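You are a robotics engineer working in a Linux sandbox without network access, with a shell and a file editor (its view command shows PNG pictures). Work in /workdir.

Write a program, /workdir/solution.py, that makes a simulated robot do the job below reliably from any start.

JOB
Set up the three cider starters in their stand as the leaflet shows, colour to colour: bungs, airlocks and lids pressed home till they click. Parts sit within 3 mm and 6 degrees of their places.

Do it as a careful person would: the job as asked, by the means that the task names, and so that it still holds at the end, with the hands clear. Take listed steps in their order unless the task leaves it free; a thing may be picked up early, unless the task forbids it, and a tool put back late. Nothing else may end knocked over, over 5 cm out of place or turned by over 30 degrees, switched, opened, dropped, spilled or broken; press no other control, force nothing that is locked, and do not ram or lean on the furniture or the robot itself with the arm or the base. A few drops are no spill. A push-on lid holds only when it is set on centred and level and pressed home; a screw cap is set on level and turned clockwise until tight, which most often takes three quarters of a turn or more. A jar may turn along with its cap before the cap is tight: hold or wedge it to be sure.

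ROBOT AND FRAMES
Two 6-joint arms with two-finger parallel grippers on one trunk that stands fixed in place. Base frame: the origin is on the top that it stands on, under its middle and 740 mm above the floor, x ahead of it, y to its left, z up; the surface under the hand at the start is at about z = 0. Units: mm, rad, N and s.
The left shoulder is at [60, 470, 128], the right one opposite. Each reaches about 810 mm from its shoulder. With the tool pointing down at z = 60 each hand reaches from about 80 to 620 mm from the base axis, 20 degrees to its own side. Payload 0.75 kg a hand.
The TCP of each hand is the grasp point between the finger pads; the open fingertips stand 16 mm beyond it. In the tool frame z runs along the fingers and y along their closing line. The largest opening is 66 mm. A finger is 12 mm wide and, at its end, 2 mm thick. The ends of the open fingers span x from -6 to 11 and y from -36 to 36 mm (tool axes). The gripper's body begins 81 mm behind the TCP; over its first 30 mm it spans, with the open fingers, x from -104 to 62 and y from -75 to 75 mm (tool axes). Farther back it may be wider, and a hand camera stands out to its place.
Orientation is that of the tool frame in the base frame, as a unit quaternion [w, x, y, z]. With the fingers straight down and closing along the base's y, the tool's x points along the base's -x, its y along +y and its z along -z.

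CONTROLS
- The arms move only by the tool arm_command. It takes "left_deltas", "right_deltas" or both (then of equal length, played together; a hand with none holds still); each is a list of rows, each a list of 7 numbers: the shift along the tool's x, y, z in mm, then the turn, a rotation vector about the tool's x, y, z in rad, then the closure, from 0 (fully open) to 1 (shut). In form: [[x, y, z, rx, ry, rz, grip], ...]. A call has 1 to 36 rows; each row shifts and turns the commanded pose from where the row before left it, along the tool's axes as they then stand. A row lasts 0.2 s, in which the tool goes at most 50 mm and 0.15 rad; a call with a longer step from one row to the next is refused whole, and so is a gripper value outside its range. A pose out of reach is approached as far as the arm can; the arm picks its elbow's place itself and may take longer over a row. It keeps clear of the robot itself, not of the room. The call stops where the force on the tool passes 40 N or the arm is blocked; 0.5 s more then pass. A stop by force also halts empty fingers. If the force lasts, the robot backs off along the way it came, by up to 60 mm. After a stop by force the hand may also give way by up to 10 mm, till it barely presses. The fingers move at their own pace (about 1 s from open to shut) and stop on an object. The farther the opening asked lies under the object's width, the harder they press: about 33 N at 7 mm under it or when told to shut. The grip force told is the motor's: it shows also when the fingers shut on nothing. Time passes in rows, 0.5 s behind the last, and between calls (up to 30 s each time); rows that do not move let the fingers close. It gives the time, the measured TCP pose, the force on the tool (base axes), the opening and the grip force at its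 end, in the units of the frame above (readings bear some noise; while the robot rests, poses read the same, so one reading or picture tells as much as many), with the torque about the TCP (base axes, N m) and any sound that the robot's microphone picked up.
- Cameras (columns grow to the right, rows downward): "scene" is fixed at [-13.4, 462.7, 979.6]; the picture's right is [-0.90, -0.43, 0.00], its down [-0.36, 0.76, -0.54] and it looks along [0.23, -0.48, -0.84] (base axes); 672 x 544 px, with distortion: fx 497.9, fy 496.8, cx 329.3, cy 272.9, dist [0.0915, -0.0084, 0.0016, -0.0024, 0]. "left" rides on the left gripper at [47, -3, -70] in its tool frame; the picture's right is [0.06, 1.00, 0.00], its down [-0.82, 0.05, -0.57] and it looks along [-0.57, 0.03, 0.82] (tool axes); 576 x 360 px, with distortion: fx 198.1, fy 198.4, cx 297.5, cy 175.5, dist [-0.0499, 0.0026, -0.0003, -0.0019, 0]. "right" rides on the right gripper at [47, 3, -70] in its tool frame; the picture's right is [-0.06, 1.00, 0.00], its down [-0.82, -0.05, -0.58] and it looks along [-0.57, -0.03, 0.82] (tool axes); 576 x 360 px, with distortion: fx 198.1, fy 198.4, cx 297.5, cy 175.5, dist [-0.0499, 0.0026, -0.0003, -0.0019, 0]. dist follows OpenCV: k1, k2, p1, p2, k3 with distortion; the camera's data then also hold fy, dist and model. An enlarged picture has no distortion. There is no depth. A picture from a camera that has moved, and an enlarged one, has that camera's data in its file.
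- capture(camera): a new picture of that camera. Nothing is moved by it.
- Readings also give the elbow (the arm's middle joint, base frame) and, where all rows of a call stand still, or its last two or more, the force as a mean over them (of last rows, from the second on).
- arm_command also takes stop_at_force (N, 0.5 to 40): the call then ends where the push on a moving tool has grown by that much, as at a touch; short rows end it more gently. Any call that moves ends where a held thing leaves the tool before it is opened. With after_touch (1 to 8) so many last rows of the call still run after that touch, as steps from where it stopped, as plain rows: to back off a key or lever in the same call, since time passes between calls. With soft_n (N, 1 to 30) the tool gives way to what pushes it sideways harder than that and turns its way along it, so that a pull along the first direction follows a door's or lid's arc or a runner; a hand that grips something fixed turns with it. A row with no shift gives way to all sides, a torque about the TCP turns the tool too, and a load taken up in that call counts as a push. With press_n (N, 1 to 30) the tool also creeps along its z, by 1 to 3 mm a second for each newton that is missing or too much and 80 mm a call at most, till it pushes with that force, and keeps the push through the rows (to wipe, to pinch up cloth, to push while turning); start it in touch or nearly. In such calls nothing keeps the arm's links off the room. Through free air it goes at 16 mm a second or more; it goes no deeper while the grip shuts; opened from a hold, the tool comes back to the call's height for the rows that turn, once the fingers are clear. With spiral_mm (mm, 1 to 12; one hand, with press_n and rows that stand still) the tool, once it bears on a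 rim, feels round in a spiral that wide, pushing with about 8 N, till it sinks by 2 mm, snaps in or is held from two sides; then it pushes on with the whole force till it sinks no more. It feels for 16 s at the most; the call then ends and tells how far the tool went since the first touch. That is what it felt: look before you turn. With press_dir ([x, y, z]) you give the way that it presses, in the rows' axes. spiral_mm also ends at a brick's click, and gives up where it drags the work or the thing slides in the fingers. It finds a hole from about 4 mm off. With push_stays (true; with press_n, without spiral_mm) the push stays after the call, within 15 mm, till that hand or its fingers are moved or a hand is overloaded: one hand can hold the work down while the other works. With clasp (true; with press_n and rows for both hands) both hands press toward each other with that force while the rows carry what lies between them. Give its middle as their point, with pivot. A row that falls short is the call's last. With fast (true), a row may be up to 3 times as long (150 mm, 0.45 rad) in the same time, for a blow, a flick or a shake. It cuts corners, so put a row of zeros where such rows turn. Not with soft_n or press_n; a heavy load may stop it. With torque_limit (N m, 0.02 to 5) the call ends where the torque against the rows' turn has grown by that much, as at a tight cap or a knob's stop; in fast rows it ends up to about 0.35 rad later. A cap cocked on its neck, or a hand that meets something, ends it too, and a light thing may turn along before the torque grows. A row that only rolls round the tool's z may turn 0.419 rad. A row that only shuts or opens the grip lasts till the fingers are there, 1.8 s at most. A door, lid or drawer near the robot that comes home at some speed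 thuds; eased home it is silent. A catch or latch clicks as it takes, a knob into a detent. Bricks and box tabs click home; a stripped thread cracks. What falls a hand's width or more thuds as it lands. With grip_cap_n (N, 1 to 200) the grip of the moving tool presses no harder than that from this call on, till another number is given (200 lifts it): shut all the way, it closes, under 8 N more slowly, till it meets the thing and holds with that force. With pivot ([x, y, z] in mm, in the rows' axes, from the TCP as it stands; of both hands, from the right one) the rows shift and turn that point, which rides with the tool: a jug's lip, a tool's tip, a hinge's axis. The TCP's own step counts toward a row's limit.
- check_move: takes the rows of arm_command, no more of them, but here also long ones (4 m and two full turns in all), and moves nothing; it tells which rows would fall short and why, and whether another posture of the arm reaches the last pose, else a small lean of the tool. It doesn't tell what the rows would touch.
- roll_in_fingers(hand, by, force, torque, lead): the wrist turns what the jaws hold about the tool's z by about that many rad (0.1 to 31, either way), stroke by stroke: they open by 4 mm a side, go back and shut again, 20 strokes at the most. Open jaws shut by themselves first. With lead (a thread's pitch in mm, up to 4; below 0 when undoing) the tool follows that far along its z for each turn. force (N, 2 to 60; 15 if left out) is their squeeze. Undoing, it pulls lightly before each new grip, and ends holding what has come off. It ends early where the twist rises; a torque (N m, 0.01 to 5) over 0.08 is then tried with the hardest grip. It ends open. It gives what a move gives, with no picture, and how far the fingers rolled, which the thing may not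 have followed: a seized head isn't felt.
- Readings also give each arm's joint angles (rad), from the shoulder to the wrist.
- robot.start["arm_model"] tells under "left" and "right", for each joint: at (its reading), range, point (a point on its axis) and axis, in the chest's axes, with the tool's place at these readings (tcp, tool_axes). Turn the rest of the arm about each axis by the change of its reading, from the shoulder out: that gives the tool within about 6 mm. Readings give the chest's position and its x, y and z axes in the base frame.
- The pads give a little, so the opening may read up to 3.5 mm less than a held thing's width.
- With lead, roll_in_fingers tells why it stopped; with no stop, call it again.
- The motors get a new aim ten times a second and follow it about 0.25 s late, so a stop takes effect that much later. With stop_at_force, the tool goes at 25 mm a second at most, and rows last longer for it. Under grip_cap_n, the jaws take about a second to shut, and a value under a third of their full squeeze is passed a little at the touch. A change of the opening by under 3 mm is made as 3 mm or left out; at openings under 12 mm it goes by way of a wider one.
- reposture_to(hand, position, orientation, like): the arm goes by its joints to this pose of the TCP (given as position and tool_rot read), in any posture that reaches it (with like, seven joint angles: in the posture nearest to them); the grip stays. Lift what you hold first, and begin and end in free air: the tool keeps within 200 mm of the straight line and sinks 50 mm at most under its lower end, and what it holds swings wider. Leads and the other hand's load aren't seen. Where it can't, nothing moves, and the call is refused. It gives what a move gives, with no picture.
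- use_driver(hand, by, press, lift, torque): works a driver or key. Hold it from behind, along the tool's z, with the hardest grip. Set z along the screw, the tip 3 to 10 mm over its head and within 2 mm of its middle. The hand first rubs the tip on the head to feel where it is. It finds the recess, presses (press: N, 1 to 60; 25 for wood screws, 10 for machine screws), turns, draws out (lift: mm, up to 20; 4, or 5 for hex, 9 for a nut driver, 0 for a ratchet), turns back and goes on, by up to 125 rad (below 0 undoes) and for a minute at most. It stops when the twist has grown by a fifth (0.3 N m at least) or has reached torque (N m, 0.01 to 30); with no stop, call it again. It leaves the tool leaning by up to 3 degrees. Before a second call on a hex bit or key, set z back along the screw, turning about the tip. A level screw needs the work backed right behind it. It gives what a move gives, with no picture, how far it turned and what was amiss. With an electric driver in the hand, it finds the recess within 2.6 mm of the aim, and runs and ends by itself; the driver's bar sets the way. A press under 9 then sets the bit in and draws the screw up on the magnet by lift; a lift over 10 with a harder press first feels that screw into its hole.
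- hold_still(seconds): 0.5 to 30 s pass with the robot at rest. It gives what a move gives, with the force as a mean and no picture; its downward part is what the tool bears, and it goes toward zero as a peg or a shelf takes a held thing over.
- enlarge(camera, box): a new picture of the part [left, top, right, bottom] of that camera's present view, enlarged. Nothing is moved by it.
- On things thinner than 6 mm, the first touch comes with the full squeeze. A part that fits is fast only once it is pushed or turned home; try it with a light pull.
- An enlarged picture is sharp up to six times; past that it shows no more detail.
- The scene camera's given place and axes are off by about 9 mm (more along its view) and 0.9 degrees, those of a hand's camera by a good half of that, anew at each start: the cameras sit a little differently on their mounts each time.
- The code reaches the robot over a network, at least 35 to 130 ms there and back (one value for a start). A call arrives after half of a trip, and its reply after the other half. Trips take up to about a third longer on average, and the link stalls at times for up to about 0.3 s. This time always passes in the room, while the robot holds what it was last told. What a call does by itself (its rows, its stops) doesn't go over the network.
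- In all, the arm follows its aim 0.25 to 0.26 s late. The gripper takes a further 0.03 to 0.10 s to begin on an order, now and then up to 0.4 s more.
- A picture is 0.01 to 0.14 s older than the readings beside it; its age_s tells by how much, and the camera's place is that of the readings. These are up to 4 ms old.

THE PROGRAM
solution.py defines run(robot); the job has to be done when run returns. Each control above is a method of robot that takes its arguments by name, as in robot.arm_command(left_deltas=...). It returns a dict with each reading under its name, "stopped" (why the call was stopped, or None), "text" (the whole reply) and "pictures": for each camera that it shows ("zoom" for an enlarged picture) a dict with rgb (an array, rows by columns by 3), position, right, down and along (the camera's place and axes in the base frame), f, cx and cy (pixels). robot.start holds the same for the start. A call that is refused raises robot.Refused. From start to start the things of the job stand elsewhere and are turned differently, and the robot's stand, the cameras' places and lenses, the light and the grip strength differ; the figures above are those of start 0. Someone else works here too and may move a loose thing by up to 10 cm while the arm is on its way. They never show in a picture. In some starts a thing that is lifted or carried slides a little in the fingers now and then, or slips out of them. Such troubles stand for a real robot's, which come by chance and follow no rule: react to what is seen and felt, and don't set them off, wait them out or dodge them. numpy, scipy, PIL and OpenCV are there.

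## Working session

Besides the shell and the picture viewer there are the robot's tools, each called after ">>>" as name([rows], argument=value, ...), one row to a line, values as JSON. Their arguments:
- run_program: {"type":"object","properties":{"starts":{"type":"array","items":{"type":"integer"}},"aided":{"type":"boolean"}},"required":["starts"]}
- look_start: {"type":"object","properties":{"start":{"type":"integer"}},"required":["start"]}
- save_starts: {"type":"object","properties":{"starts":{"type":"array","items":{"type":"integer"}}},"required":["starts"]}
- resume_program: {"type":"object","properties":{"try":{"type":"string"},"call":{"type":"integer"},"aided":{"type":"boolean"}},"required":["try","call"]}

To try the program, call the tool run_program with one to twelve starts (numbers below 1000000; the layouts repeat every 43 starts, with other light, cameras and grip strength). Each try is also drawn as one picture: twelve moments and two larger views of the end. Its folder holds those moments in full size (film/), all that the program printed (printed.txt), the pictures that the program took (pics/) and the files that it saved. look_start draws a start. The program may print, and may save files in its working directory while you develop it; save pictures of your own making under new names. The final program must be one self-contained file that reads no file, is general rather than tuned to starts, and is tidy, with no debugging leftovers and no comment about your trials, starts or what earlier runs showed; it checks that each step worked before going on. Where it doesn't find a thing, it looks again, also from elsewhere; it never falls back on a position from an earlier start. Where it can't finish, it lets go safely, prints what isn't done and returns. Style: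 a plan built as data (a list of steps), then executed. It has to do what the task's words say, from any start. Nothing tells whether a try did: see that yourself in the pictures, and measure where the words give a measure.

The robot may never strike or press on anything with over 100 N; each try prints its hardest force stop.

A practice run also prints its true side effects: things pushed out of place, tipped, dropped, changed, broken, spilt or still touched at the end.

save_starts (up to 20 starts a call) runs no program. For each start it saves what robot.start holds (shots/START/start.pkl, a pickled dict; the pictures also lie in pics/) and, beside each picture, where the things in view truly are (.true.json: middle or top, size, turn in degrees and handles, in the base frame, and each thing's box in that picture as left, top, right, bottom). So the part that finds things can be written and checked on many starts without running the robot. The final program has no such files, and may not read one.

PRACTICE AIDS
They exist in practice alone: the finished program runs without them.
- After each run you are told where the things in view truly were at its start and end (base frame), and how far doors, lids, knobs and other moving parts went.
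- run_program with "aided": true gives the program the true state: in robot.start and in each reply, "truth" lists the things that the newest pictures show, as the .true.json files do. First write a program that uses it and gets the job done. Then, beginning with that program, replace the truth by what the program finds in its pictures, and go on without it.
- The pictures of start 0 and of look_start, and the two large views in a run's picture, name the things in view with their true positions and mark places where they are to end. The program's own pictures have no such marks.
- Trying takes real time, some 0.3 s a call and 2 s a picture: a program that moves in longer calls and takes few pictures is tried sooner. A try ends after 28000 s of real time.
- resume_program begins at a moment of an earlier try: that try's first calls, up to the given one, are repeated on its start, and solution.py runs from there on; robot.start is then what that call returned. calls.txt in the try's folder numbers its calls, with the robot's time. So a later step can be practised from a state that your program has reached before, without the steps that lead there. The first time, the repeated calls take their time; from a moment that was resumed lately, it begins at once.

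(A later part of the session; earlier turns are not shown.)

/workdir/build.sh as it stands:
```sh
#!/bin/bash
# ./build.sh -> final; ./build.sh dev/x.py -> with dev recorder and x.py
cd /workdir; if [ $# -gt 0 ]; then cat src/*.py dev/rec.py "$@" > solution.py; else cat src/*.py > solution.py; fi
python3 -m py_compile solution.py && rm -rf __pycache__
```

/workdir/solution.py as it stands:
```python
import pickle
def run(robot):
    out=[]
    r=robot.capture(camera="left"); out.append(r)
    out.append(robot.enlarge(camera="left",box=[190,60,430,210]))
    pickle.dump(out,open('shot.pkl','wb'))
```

```bash
cd /workdir; cat dev/full.py dev/fall.py dev/rec.py dev/simplan.py dev/stats.py; awk 'length>120{print FILENAME": "FNR}' src/*.py
```

```text
# ---- dev instrumentation
import json
DEV=type('D',(),{})(); DEV.R=None; DEV.G=frame(); DEV.lines=[]; DEV.truth={}; DEV.seen=[]
def note(*a):
    DEV.lines.append('%4d t%4.0f '%(len(DEV.R.log),DEV.R.t)+' '.join(str(x) for x in a))
def true_of(t,near=None):
    for e in DEV.R.log[:-12:-1]:
        c=[x for k,cc,x in truth_list(e['reply']) if (k,cc)==(t.kind,t.colour)]
        if c:
            x=min(c,key=lambda x:0 if near is None else norm(np.array(x['centre'])-near))
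            return np.array(x['centre']),x['tilt']
    return np.full(3,np.nan),-1
def vs(t,pose):
    if pose is None: return 'lost'
    p=origin(DEV.G@pose); c,tilt=true_of(t,p)
    return 'est-true %s tilt %.0f/%s true %s'%((p-c).round(1),np.degrees(np.arccos(np.clip(pose[2,2],-1,1))),tilt,c)
def wrap_(cls,name,before=None,after=None):
    f=getattr(cls,name)
    def g(self,*a,**k):
        if before: before(self,*a,**k)
        try: r=f(self,*a,**k)
        except Trouble as e:
            if after and name.startswith('see_'): after(self,None,*a,**k)
            raise
        if after: after(self,r,*a,**k)
        return r
    setattr(cls,name,g)
_fit=fit_shape
def fit_shape(views,edges,colour,guess,*a,**k):
    r=_fit(views,edges,colour,guess,*a,**k); DEV.fit=r
    if DEV.R and DEV.R.tag and len(views)==1 and DEV.R.log[-1]['name'] in('capture','enlarge') and DEV.inside:
        DEV.R.log[-1].setdefault('fits',[]).append(dict(pose=views[0].pose,edges=[(e.points,e.ink,e.inner,e.seen_from) for e in edges],colour=colour,guess=guess,fit=r.pose,support=r.support,blocked=np.packbits(views[0].ink['blocked']>0),light=views[0].light))
    return r
DEV.inside=False
def tag(s): DEV.R.tag=s; DEV.inside=True
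def sup():
    DEV.inside=False; F=DEV.R.log[-1].get('fits') or [dict(support=-1)]
    return 'sup %.2f/%.2f'%(F[0]['support'],max(f['support'] for f in F))
def lean_(hand): return round(np.degrees(np.arctan2(-hand[2,0],-hand[2,2])))
wrap_(Job,'see_part',lambda s,a,t,r:(tag('part %s'%t),setattr(DEV,'p0',t.pose)),lambda s,f,a,t,r:note('  see_part',t,sup(),'moved',None if t.pose is None else gap(DEV.p0,t.pose)[:3].round(1),vs(t,t.pose)))
wrap_(Job,'see_held',lambda s,a:(tag('held %s'%a.held),setattr(DEV,'p0',a.in_hand)),lambda s,f,a:note('  see_held',a.held,sup(),'w',a.opening,'dG',(origin(a.in_hand)-origin(DEV.p0)).round(1),np.degrees(swing(axis(DEV.p0),axis(a.in_hand))).round(0),vs(a.held,a.pose@a.in_hand)))
wrap_(Job,'see_stand',lambda s,a:tag('stand'),lambda s,f,a:note('  see_stand',sup(),vs(s.world.stand,s.world.stand.pose)))
wrap_(Job,'see_starter',lambda s,a,c:(tag('top %s'%s.world.starter(c)[-1]),setattr(DEV,'top',s.world.starter(c)[-1]),setattr(DEV,'p0',s.world.feet[c])),lambda s,f,a,c:note('  see_starter',DEV.top,sup(),'moved',(s.world.feet[c]-DEV.p0).round(1),vs(DEV.top,DEV.top.pose)))
for n in ('pick','finish','search'): wrap_(Job,n,lambda s,t,*a,n=n:(note(n.upper(),t,*a),setattr(DEV.R,'tag',n+' '+str(t))))
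wrap_(Job,'put',lambda s,a,*r:(note('PUT',a.held,*r,a.name,'lean',a.grip.lean,lean_(inverse(a.in_hand))),setattr(DEV.R,'tag','put '+str(a.held))))
class Abort(BaseException): pass
DEV.mishaps=0; DEV.limit=10; DEV.tmax=2600
def _rec(s,a):
    if a.name!='left': return
    DEV.inside=False
    note('RECOVER',sys.exc_info()[1]); DEV.mishaps+=1
    if not isinstance(sys.exc_info()[1],Trouble): print(traceback.format_exc()[-900:])
    if DEV.mishaps>=DEV.limit: raise Abort()
wrap_(Job,'recover',_rec)
def _time(s,*a,**k):
    if DEV.R.t>DEV.tmax: raise Abort()
wrap_(Job,'travel',_time)
wrap_(Job,'travel',None,lambda s,r,a,g:note('  at',a.name,origin(a.pose).round(0),'q',a.q.round(2),'miss',gap(a.true_pose(g),a.pose)[:3].round(1)))
wrap_(Arm,'descend',None,lambda s,r,p,h:note('    descend',h[-1],'miss',gap(nudge(p,h[-1]*Z),s.pose)[:3].round(1),np.degrees(gap(p,s.pose)[3:]).round(1)))
def _sunk(s,r,p,st,push=0.):
    e=DEV.R.log[-1]['reply']; t=s.held
    note('    sink %.1f push %.0f'%(st,push),'off',gap(p,s.pose)[:3].round(1),np.degrees(gap(p,s.pose)[3:]).round(1),'Fz',e[s.name+'_force'][2],e.get('heard',''))
wrap_(Arm,'sink',None,_sunk)
wrap_(Job,'spot_part',lambda s,a,v,t:tag('spot %s'%t),lambda s,f,a,v,t:note('  spot',t,sup(),'lost' if t.lost else vs(t,t.pose)))
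wrap_(Job,'see_table',lambda s,a:setattr(DEV.R,'tag','table'))
_bell=bell_showing
def bell_showing(v,f):
    r=_bell(v,f); note('    white',r); return r
def _cmd(s,r,rows,**k):
    if r['stopped'] or r.get('heard'): note('    !!',s.name,r['stopped'],r.get('heard'),'F',r[s.name+'_force'],'w',s.opening)
wrap_(Arm,'command',None,_cmd)
def _surveyed(w,r): DEV.G=check_world(w,dict(truth=list({(x['name'],tuple(x['centre'])):x for e in DEV.R.log for x in e['reply'].get('truth') or []}.values())))
wrap_(World,'first_survey',None,_surveyed)
import sys
_run=run
def run(robot):
    R=DEV.R=Rec(robot)
    try: _run(R)
    except Abort: print('ABORT')
    except Exception: print(traceback.format_exc()[-1500:])
    finally:
        print('calls',len(R.log),'t',R.t)
        open('trace.txt','w').write('\n'.join(DEV.lines)+'\n')
        for e in R.log:
            for p in e['reply'].get('pictures',{}).values(): p['jpg']=cv2.imencode('.webp',np.asarray(p.pop('rgb')),[cv2.IMWRITE_WEBP_QUALITY,101])[1]
        R.save(G=DEV.G)

# ---- dev: the first part of each kind is dropped just after it is lifted
DEV.dropped=set(); DEV.inject=None; DEV.limit=22; DEV.tmax=3000
_pick0=Job.pick
def _pick(s,t,c,d):
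    DEV.inject=s.world if d and t.kind not in DEV.dropped and t.kind in DEV.kinds else None
    try: _pick0(s,t,c,d)
    finally: DEV.inject=None
Job.pick=_pick; DEV.kinds=KINDS
_rise0=Arm.rise
def _rise(a):
    _rise0(a); w=DEV.inject
    if w and a.held:
        DEV.inject=None; DEV.dropped.add(a.held.kind); rng=np.random.default_rng(int(a.q.sum()*1e6)%2**31)
        for _ in range(20):
            turn=rng.uniform(-.6,.6)*a.pose[:3,1]; p1=nudge(a.pose,0*X,turn); p2=nudge(p1,rng.choice([-30,30])*unit(a.pose[:3,0]*[1,1,0]))
            q=np.array([a.exact_joints(p,a.q) for p in (p1,p2)])
            if a.chain.room(q).min()>.1 and w.clearance(a,q,66).min()>12:
                a.follow(q[:1],.7); a.closure=max(0,1-(a.grip.width+14)/66); a.follow(q[1:],1.); break
        else: a.set_opening(min(66,a.grip.width+14))
        a.wait(); a.wait(); a.set_opening(0)
        raise Trouble('injected drop of the %s'%a.held)
Arm.rise=_rise

import pickle, time, traceback
np.set_printoptions(suppress=True, linewidth=200, precision=2)
class Rec:
    """dev wrapper: records every call"""
    def __init__(s, robot): s.robot=robot; s.start=robot.start; s.Refused=robot.Refused; s.log=[]; s.tag=''; s.truth={}; s.t=0
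    def __getattr__(s, name):
        def f(**k):
            r=getattr(s.robot,name)(**k)
            s.t=r.get('t',s.t)
            s.log.append(dict(name=name,args=k,reply=r,tag=s.tag))
            return r
        return f
    def save(s, **more):
        pickle.dump(dict(start=s.start,log=s.log,**more),open('log.pkl','wb'))
def truth_list(start):
    out=[]
    for t in start.get('truth') or []:
        n=t['name']; w=n.split()
        kind={'bottle stand':'stand','float bell':'bell','airlock holder':'holder','leaflet':'leaflet'}.get(n) or {'bottle':'bottle','bung':'bung','airlock':'airlock','lid':'lid'}.get(w[-1])
        out.append((kind,w[0] if w[0] in COLOURS else ('white' if kind=='bell' else None),t))
    return out
def check_world(w,start):
    T=truth_list(start); A=[];B=[];N=[]
    for t in w.parts+[w.stand]:
        cand=[np.array(x['centre'][:2]) for k,c,x in T if k==t.kind and c==t.colour]
        if t.lost: print('   MISSING',t)
        elif cand: A.append(origin(t.pose)[:2]); B.append(min(cand,key=lambda p:norm(p-A[-1]))); N.append(str(t))
    if not A: return frame()
    A=np.array(A);B=np.array(B); ok=norm(A-B)<40
    for _ in range(2):
        a,b=A[ok]-A[ok].mean(0),B[ok]-B[ok].mean(0); th=np.arctan2((a[:,0]*b[:,1]-a[:,1]*b[:,0]).sum(),(a*b).sum())
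        R=rot(th*Z)[:2,:2]; t=B[ok].mean(0)-R@A[ok].mean(0); e=norm(A@R.T+t-B); ok=e<6
    print('gauge',t.round(1),np.degrees(th).round(2),'err',e.round(1),'BAD' if e.max()>5 else '',[n for n,x in zip(N,e) if x>5],'walls',w.walls,'holder',None if w.holder.pose is None else origin(w.holder.pose)[:2],'leaflet',None if w.leaflet.pose is None else origin(w.leaflet.pose)[:2])
    return frame(np.r_[t,0],rot(th*Z))
exec(open('/workdir/dev/lib.py').read())
import json,os
def layout(st):
    s=pickle.load(open(f'/workdir/shots/{st}/start.pkl','rb')); T={}
    def add(things):
        for k,c,t in truth_list(dict(truth=things)): T.setdefault((k,c,tuple(t['centre'][:2]) if k=='bell' else 0),t)
    for f in glob.glob(f'/workdir/shots/{st}/pics/*.true.json'): add(json.load(open(f))['things'])
    return s,T
def world_of(st):
    s,T=layout(st); job=Job(FakeRobot(s)); w=job.world; w.walls=np.array([690,620,-570.])
    for (k,c,_),t in T.items():
        pose=frame(t['centre'],rot(np.radians(t['yaw'])*Z)@rot(np.radians(t['tilt'])*Y))
        if k=='stand': w.move_stand(pose)
        elif k=='holder': w.holder.found(pose)
        elif k=='leaflet':
            yaw=wrap(np.radians(t['yaw'])*2)/2; yaw=yaw if abs(yaw)<.8 else wrap(2*(yaw+np.pi/2))/2
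            w.leaflet.found(frame(np.array(t['centre'])*[1,1,0]-46*heading(yaw),rot(yaw*Z)))
        else: w.missing(k,c).found(pose)
    for a in w.arms: a.q=w.station(a,*w.PARK)
    return job,w
def sim(st,fall=False):
    job,w=world_of(st); out=[]; t0=time.time(); miss=[str(t) for t in w.parts if t.pose is None]; wp=[]; rng=np.random.default_rng(st)
    def go(a,q):
        o=w.other(a); pk=w.station(o,*w.PARK)
        if abs(o.q-pk).max()>.1: wp.append(len(route(w,o,pk))); o.q=pk
        wp.append(len(route(w,a,q))); a.q=q
    def move(t,c,direct):
        txt=''; goal=w.goal(t.kind,c)
        for leg in range(5):
            way=plan_pick(w,t,goal,direct); a=way.arm; a.grip=way.grip; a.opening=way.grip.opening; go(a,way.above); a.hold(t,inverse(way.hand)); a.opening=way.grip.width
            put=plan_put(w,a,goal,direct); txt+='%s%d(%.0f,%.0f)'%(a.name[0].upper(),way.grip.lean,way.cost,put.cost); go(a,put.above); a.held=None; a.opening=way.grip.opening
            t.pose=put.pose
            if put.pose is goal or not direct and not hemmed_in(w,t): return txt
            txt+='>'
        return txt+'LOOP'
    for t,c in zip(w.parts,COLOURS*5):
        if not fall and t.kind!='bottle' and t.pose is not None and hemmed_in(w,t): out.append('  ASIDE %s %s %s %s'%(t,origin(t.pose),move(t,c,False),origin(t.pose)))
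    for kind in KINDS:
        line=[]
        for n,c in enumerate(plan_order(w,kind)):
            t=job.part_for(kind,c); txt=c[0]+':'
            try:
              if fall and n==0 and t.pose is not None:
                for _ in range(50):
                    P=rest_poses(RESTS[kind][1:][rng.integers(len(RESTS[kind])-1):][:1],36); p=nudge(P[rng.integers(len(P))],origin(t.pose)*[1,1,0]+np.r_[rng.uniform(-60,60,2),0])
                    if w.room_for(place(p,surface(kind))[None],0,[t])[0]>2: break
                t.pose=p; txt+='[%.0f]'%np.degrees(tilt(p))
              txt+='?' if t.pose is None else '' if fall and n else move(t,c,True)
              t.starter=c; t.pose=w.seat(kind,c); t.lost=False
              if kind in PRESSES and not fall:
                way=plan_press(w,t); txt+='p%s%d(%.0f)'%(way.arm.name[0],way.grip.lean,way.cost); way.arm.opening=way.grip.opening; go(way.arm,way.above)
            except Trouble as e:
                txt+=' FAIL %s %s'%(e,None if t.pose is None else origin(t.pose)); t.starter=c; t.pose=w.seat(kind,c)
                for a in w.arms: a.held=None; a.q=w.station(a,*w.PARK)
            if not (fall and n): line.append(txt)
        out.append(('%s '%kind if fall else '  %-8s'%kind)+'  '.join(line))
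    return 'start %d stand %s %.0fs waypoints max %d %s\n'%(st,origin(w.stand.pose)[:2],time.time()-t0,max(wp),miss)+(' | ' if fall else '\n').join(out)
def one(st): return sim(st,'FALL' in os.environ)
if __name__=='__main__':
    from multiprocessing import Pool
    with Pool(2) as p:
        for r in p.imap(one,[int(a) for a in sys.argv[1:]]): print(r,flush=True)
import re,glob,sys,numpy as np
from collections import defaultdict
S=defaultdict(list); I=defaultdict(list)
num=lambda s:np.array([float(x) for x in s.split()])
for f in sorted(sum((glob.glob('/workdir/runs/%s*/trace.txt'%a) for a in sys.argv[1:]),[])):
    run=f.split('/')[-2]; put=None; last=None; seen=False
    for l in open(f):
        m=re.search(r'see_starter (\w+ )?(\w+) sup (\S+)/\S+ moved \[(.*?)\] est-true \[(.*?)\] tilt \d+/(\S+)',l)
        if m: S[m[2]+('+held' if put and not last else '')].append((float(m[3]),np.hypot(*num(m[4])[:2]),np.hypot(*num(m[5])[:2]),run,l.split()[0])); seen=True
        m=re.search(r'PUT (\w+ )?(bottle|bung|airlock|bell|lid) ',l)
        k=re.search(r'sink \S+ push ([012]) off \[(.*?)\]',l)
        if k and put and (put!='airlock' or k[1]=='2'): last=(num(k[2])[2],np.hypot(*num(k[2])[:2]),run,l.split()[0]) if seen else None
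        if 'see_stand' in l: seen=True
        if re.search('PUT|PICK|FINISH|RECOVER|SEARCH',l):
            if put and last: I[put].append(last)
            put=m[2] if m else None; last=None; seen=False
for k,v in S.items():
    a=np.array([x[:3] for x in v]); print(k,len(v),'sup pct',np.percentile(a[:,0],[0,2,5,10,50]).round(2),'moved',np.percentile(a[:,1],[50,95,99,100]).round(1))
    print('    low/big:',['%.2f m%.1f e%.1f %s:%s'%(x[0],x[1],x[2],x[3].replace('_start','.'),x[4]) for x in sorted(v) if x[0]<.62 or x[2]>3][:14])
for k,v in I.items():
    a=np.array([x[:2] for x in v]); print(k,len(v),'left',np.percentile(a[:,0],[0,50,90,97,100]).round(1),['%.1f %s:%s'%(x[0],x[2].replace('_start','.'),x[3]) for x in sorted(v)[-5:]])
```

```bash
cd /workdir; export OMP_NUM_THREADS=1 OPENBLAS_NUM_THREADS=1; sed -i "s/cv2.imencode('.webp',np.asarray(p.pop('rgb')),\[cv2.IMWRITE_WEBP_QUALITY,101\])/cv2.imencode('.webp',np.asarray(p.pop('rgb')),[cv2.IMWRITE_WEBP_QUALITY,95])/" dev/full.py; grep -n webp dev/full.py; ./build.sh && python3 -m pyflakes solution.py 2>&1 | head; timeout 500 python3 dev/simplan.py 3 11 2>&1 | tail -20
```

```text
86:            for p in e['reply'].get('pictures',{}).values(): p['jpg']=cv2.imencode('.webp',np.asarray(p.pop('rgb')),[cv2.IMWRITE_WEBP_QUALITY,95])[1]
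python3.13: No module named pyflakes
start 3 stand [383. 128.] 48s waypoints max 2 []
  ASIDE bell [463.  57.  17.] L-12(4,3) [160. 140.  17.]
  bottle  y:L0(0,0)  r:L25(2,1)  g:L-25(4,3)
  bung    y:L-25(2,2)pl12(1)  g:L0(1,1)pl12(1)  r:L12(1,1)pl12(1)
  airlock y:R-75(10,6)>L65(3,2)pl12(0)  r:R55(3,2)pl25(1)  g:R65(3,3)pl12(0)
  bell    y:L0(1,1)  r:R38(4,2)  g:R38(6,5)>L12(1,1)
  lid     y:L0(1,1)pl12(2)  g:L38(4,2)pl12(2)  r:L25(2,1)pl25(3)
start 11 stand [380. 150.] 54s waypoints max 2 []
  bottle  y:L0(-0,0)  r:L12(1,0)  g:L12(1,0)
  bung    y:L0(1,1)pl12(1)  g:L0(1,1)pl12(1)  r:L38(3,2)pl12(1)
  airlock g:L55(3,2)pl12(0)  r:R-120(9,6)>R55(3,2)pl12(1)  y:R-90(7,6)>L55(3,2)pl12(0)
  bell    y:R12(5,4)>L0(1,1)  g:R-12(4,4)>L12(1,1)  r:R38(4,2)
  lid     y:L25(2,1)pl12(2)  g:L0(1,1)pl12(2)  r:L12(2,1)pl25(3)
```

```bash
cd /workdir; cat src/40_arm.py src/60_room.py
```

```text
# -------------------------------------------------------------------- arms

class Arm:
    """One arm: its readings, its calibration and its moves.  `pose` is where the hand truly is."""

    # Expected size of the errors that calibration finds: the arm's base (shift, turn), five joint
    # offsets, four joints' sag, two link lengths and the camera's mount (shift, turn).
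    ERROR_SPREAD = np.r_[[6, 6, 3], np.radians([0.4, 0.4, 1.5]), np.radians([1, 1, 3, 3, 3]),
                         np.radians([0.15] * 4), [0.7, 0.7], [6, 6, 6], np.radians([0.7] * 3)]
    STIFFNESS = np.array([43, 265, 227, 10.4, 37, 10.4]) * 1000
    PUSHES = (0, 3.5, 7, 10.5, 14, 17.5, 21, 25, 30, 36)
    MAX_ROWS = 36

    def __init__(self, robot, name):
        self.robot, self.name = robot, name
        self.side = 1 if name == "left" else -1
        self.chain = Chain(robot.start["arm_model"][name], np.array(robot.start["chest position"]))
        self.errors = np.zeros(len(self.ERROR_SPREAD))
        self.closure = 0.0
        self.grip, self.held, self.in_hand = None, None, None
        self.clicked = False
        self.lead = np.zeros(6)
        self.take(robot.start)
        self.wide = View(robot.start["pictures"][name])
        self.mount = inverse(self.pose) @ self.wide.pose

    def take(self, reply):
        """Keeps the readings of a reply."""
        w, x, y, z = reply[self.name + "_tool_rot"]
        reading = frame(reply[self.name + "_position"], Rotation.from_quat([x, y, z, w]).as_matrix())
        q = self.chain.angles(reply[self.name + "_joint angles"])
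        for _ in range(2):
            slope = self.chain.jacobian(q) * np.array([10] * 3 + [1500] * 3)[:, None]
            miss = gap(self.chain.pose(q), reading) * np.array([10] * 3 + [1500] * 3)
            q = q + np.linalg.solve(slope.T @ slope + np.eye(6) * 500 ** 2, slope.T @ miss)
        self.q = q
        self.opening = reply[self.name + "_gripper_width"]

    def true_pose(self, q, errors=None):
        """Where the hand is at these joint readings."""
        e = self.errors if errors is None else errors
        pose, axes, points = self.chain.links(q)
        levers = np.cross(axes, origin(pose)[..., None, :] - points)[..., 1:5, 2] / 300
        slip = np.zeros(np.broadcast_shapes(np.shape(q), e[..., :6].shape))
        slip[..., 1:] += e[..., 6:11]
        slip[..., 1:5] += e[..., 11:15] * levers
        pose, _, points = self.chain.links(q + slip)
        stretch = (unit(np.diff(points[..., 1:4, :], axis=-2)) * e[..., 15:17, None]).sum(-2)
        tilt = frame(self.chain.shoulder + e[..., :3], rot(e[..., 3:6]))
        return tilt @ frame(stretch - self.chain.shoulder) @ pose

    def camera_in_hand(self, errors=None):
        e = self.errors if errors is None else errors
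        return frame(origin(self.mount) + e[..., 17:20], rot(e[..., 20:23]) @ self.mount[:3, :3])

    def camera_pose(self, q, errors=None):
        return self.true_pose(q, errors) @ self.camera_in_hand(errors)

    @property
    def pose(self):
        return self.true_pose(self.q)

    def joints(self, pose, flipped=False):
        """The joint readings at which the hand truly has these poses; NaN where out of reach."""
        e = self.errors
        base = frame(self.chain.shoulder + e[:3], rot(e[3:6])) @ frame(-self.chain.shoulder)
        return self.chain.solve(inverse(base) @ pose, flipped) - np.r_[0, e[6:11]]

    def exact_joints(self, pose, near):
        """The joint readings for one pose, in the posture of the readings `near`."""
        q = np.array(near)
        weights = np.array([1] * 3 + [150] * 3)
        for _ in range(6):
            slope = self.chain.jacobian(q) * weights[:, None]
            miss = gap(self.true_pose(q), pose) * weights
            q = q + np.clip(np.linalg.solve(slope.T @ slope + np.eye(6) * 25, slope.T @ miss), -0.3, 0.3)
        return q

    def call(self, control, **arguments):
        try:
            return getattr(self.robot, control)(**arguments)
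        except self.robot.Refused as refusal:
            raise Trouble(refusal) from None

    def command(self, rows, **options):
        reply = self.call("arm_command", **{self.name + "_deltas": np.asarray(rows, float).tolist()}, **options)
        self.take(reply)
        self.clicked |= any(sound in str(reply.get("heard")) for sound in ("snap", "click"))
        return reply

    def softness(self, q):
        """How far each joint sags, and how far it trails its command before it moves."""
        reach = norm((origin(self.chain.pose(q)) - self.chain.shoulder)[..., :2])[..., None] / 1000
        shoulder = np.eye(6)[1] * reach
        return ([0, 0, 7, 0, 0, 0] + 39 * shoulder) / 1000, ([3, 7, 5, 1.5, 2, 2] + 22 * shoulder) / 1000

    def give(self, q):
        """How far the hand gives way to each newton of a vertical push."""
        slope = self.chain.jacobian(q)
        return norm((slope[..., :3, :] * slope[..., 2:3, :] / self.STIFFNESS).sum(-1))

    def steps(self, path):
        """The shifts and turns, along the tool's axes, that lead from one set of joint angles to the next."""
        poses = self.chain.pose(path)
        steps = inverse(poses[:-1]) @ poses[1:]
        return np.c_[origin(steps), rotvec(steps[:, :3, :3])]

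    def strides(self, path):
        """How many rows each of those steps takes at the top speed."""
        steps = self.steps(path)
        return np.maximum(norm(steps[:, :3]) / 32, norm(steps[:, 3:]) / 0.1)

    def follow(self, goals, pace=1.0, push=None):
        """Turns the joints evenly to each goal in turn; `pace` is the share of the top speed.

        The command leads each joint by its stiction and, in touch with something, by what a downward `push` takes."""
        start, (sag, stiction) = self.q, self.softness(self.q)
        lead = np.clip(self.lead, -stiction, stiction)
        load, wanted = self.lead - lead, -(push or 0) * self.chain.jacobian(start)[2] / self.STIFFNESS
        aims = [start + self.lead - sag]
        for goal in goals:
            lead = np.where(abs(goal - start) > 0.0008, np.sign(goal - start) * self.softness(goal)[1], lead)
            ends = [q + lead + extra - self.softness(q)[0] for q, extra in ((start, load), (goal, wanted))]
            count = max(12 * self.strides(np.linspace(*ends, 13)).max(), abs(goal - start).max() / 0.13)
            first, *others = np.linspace(*ends, int(count / pace) + 2)[1:]
            aims += [*np.linspace(aims[-1], first, int(self.strides([aims[-1], first])[0] / 1.3) + 2)[1:], *others]
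            start, load = goal, wanted
        rows = np.c_[self.steps(aims), np.full(len(aims) - 1, self.closure)]
        for part in np.array_split(rows, -(-len(rows) // self.MAX_ROWS)):
            reply = self.command(part)
            if reply["stopped"] or any("out of reach" in key for key in reply):
                self.lead = np.zeros(6)
                raise Trouble((reply["stopped"] or "the %s arm cannot get there" % self.name).split(";")[0])
        self.lead = lead if push is None else start + lead + load - self.q

    def go(self, poses, pace=0.3, push=None):
        """Moves the hand through poses nearby."""
        self.follow([self.exact_joints(pose, self.q) for pose in poses], pace, push)

    def glide(self, pose, pace=0.5):
        """Moves the hand along a straight line."""
        way = gap(self.pose, pose)
        if norm(way[3:]) > 0.6:
            raise Trouble("the %s hand would have to turn too far" % self.name)
        shares = np.linspace(0, 1, int(norm(way[:3]) / 40) + 2)[1:, None]
        self.go(nudge(self.pose, way[:3] * shares, way[3:] * shares), pace)

    def descend(self, pose, heights):
        """Comes straight down towards a pose by way of these heights, and makes up for each miss."""
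        for height in heights:
            self.glide(nudge(pose, height * Z), 0.4)
        for most in (20, 8, 8, 8):
            miss = origin(pose) + heights[-1] * Z - origin(self.pose)
            if norm(miss[:2]) < 1.0 and abs(miss[2]) < 1.5:
                break
            if miss[2] < -most:
                raise Trouble("something is in the way of the %s hand" % self.name)
            self.go([nudge(self.pose, 0.8 * miss)])

    def sink(self, pose, step, push=0.0):
        """Goes a step down the vertical through a pose, against whatever is there.  Gives the height left."""
        miss = 0.6 * gap(self.pose, pose)
        self.go([nudge(self.pose, np.r_[miss[:2], -step], miss[3:])], 0.3, push)
        return self.pose[2, 3] - pose[2, 3]

    def lower(self, pose, height, push):
        """Sinks towards a height above a pose until it is there or something bears the hand.  Gives the height left."""
        left = self.pose[2, 3] - pose[2, 3]
        for _ in range(12):
            before, left = left, self.sink(pose, np.clip(left - height, 1, 6), push)
            if left < height + 0.7 or before - left < 0.7:
                break
        return left

    def push_home(self, pose, hardest):
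        """Pushes down harder and harder until a click is heard or the robot stops the push."""
        with suppress(Trouble):
            for push in self.PUSHES:
                if not self.clicked and push <= hardest:
                    self.sink(pose, np.clip(self.pose[2, 3] - pose[2, 3], 1, 1 if push else 6), push)

    def rise(self):
        self.glide(nudge(self.pose, HOVER * Z))
        self.wait()

    def relax(self):
        self.follow([self.q], 0.5, 0.0)

    def wait(self, **options):
        self.command([[0] * 6 + [self.closure]], **options)

    def set_opening(self, opening, squeeze=200):
        self.closure = float(np.clip(1 - opening / 66, 0, 1))
        self.wait(grip_cap_n=squeeze)

    def look(self, box=None):
        """A picture from the hand's camera, whole or enlarged."""
        if box is None:
            view = self.wide = View(self.call("capture", camera=self.name)["pictures"][self.name])
        else:
            reply = self.call("enlarge", camera=self.name, box=[int(b) for b in box])
            view = View(reply["pictures"]["zoom"], self.wide.light)
        view.arm, view.q, view.pose = self, self.q, self.camera_pose(self.q)
        return view

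    def zoom(self, points, lenient=True):
        """An enlarged picture that holds the given points; the fingers are masked."""
        wide = self.wide
        pixels = wide.project(place(wide.pose @ inverse(self.camera_pose(self.q)), points))
        half = np.clip((np.ptp(pixels, axis=0) / 2 / wide.size).max() + 0.04, 0.12, 0.5) * wide.size
        middle = np.clip((pixels.min(0) + pixels.max(0)) / 2, half, wide.size - half)
        view = self.look(np.r_[middle - half, middle + half])
        view.lenient = lenient
        view.ink["blocked"][:] = 0
        fingers = np.split(finger_balls(self.opening), 2)
        view.block([Edge(finger[finger[:, 2] > -40, :3]) for finger in fingers], self.pose)
        return view

    def grips(self):
        return -8 < self.opening - self.grip.width < 3

    def hold(self, thing, pose):
        """Notes that a thing is between the fingers, at this pose in the hand."""
        along = axis(pose)
        across = unit(np.cross(Y + X / 1000, along))
        self.held, self.in_hand = thing, frame(origin(pose), np.c_[across, np.cross(along, across), along])

    def aim(self, pose):
        """The hand's pose that brings the held thing to a pose with the least turn."""
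        now = self.pose @ self.in_hand
        return frame(origin(pose), rot(swing(axis(now), axis(pose))) @ now[:3, :3]) @ inverse(self.in_hand)


# --------------------------------------------------------------- clearance

def balls(points, radius):
    return np.c_[points, np.full(len(points), radius)]


def finger_balls(opening):
    z = np.array([16, 9, 1, -9, -20, -33, -47, -61, -75])
    back, front, thick = (np.interp(-z, [-16, 20, 60], v) for v in ([-2.3, -15.2, -20], [7.7, 15, 20], [1.5, 17.6, 32]))
    ridges = (back, 0 * z), (front, 0 * z), (back, thick / 3), (front, thick), ((back + front) / 2, thick)
    points = np.vstack([np.c_[x, y + opening / 2, z] for x, y in ridges])
    return balls(np.r_[points, points * [1, -1, 1]], 0)


# The hand's body and camera, and the forearm and upper arm by their share of the link: balls with a margin.
HAND_BALLS = np.vstack([
    balls(grid([-17, 17], span(-66, 66, 22), [-94]), 17),
    balls(grid([48], [-9, 9], [-70, -90]), 19),
    balls(grid([-82, -55], [-12, 12], [-113, -130]), 26),
    balls(grid([-15, 15], [-15, 15], [-115, -140]), 30),
    balls(grid([0], [0], [-170, -200]), 40),
])
# Solids of each kind: (half sizes of a box, or radius and half height of a cylinder; height of the middle).
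SOLIDS = {
    "stand": [((150, 48, 16), 0)], "lost stand": [((250, 150, 16), 0)], "holder": [((85, 22, 13), 0)],
    "bottle": [((28, 44), -17), ((23, 4), 31), ((17, 13), 48)],
    "bung": [((16.5, 7), 6), ((11.7, 6), -7)], "airlock": [((17, 23), 10), ((4, 10), -23)],
    "bell": [((11, 17), 0)], "lid": [((20.5, 5.5), 0)],
    "mast": [((56, 40), 40), ((38, 600), 600)], "base": [((112, 10), 10), ((76, 50), 50), ((90, 45), 140)],
    "leaflet": [((3, 212, 145), 143)], "prop": [((60, 212, 60), 60)],
}


def surface(kind):
    """Points on a part's surface, in its own frame."""
    profile = [(radius, z + h) for (radius, half), z in SOLIDS[kind]
               for h in np.linspace(-half, half, 2 + int(half / 15))]
    return rings(*profile)[::4]


def bodies(kind):
    """The outlines of a thing's solids."""
    return [Edge(z * Z + (grid(*np.outer(size, [-1, 1])) if len(size) == 3 else rings((size[0], -size[1]), size)))
            for size, z in SOLIDS[kind]]


def distance(kind, pose, points):
    """The distance of points from a thing's surface; below zero inside."""
    local, least = (points - origin(pose)) @ pose[:3, :3], np.inf
    for size, z in SOLIDS[kind]:
        flat = abs(local - z * Z)
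        over = (flat if len(size) == 3 else np.stack([norm(flat[..., :2]), flat[..., 2]], -1)) - size
        least = np.minimum(least, norm(np.maximum(over, 0)) + np.minimum(over.max(-1), 0))
    return least


def arm_balls(arm, q, opening, errors=None):
    """Balls (x, y, z, radius) that cover an arm at the joint readings q."""
    pose = arm.true_pose(q, errors)
    elbow, wrist = np.moveaxis(arm.chain.links(q)[2][..., 2:4, None, :], -3, 0)
    share = np.linspace(0, 1, 7)[:, None]
    hand = np.vstack([finger_balls(opening), HAND_BALLS])
    points = np.concatenate([place(pose, hand[:, :3]), elbow + share * (wrist - elbow)], -2)
    return points, np.r_[hand[:, 3], [50] * len(share)]
```

```bash
cd /workdir; ./build.sh dev/full.py; cp -r src old/src_025; ls runs | tail -3
```

```text
023_start7
023_start8
024_start3
```

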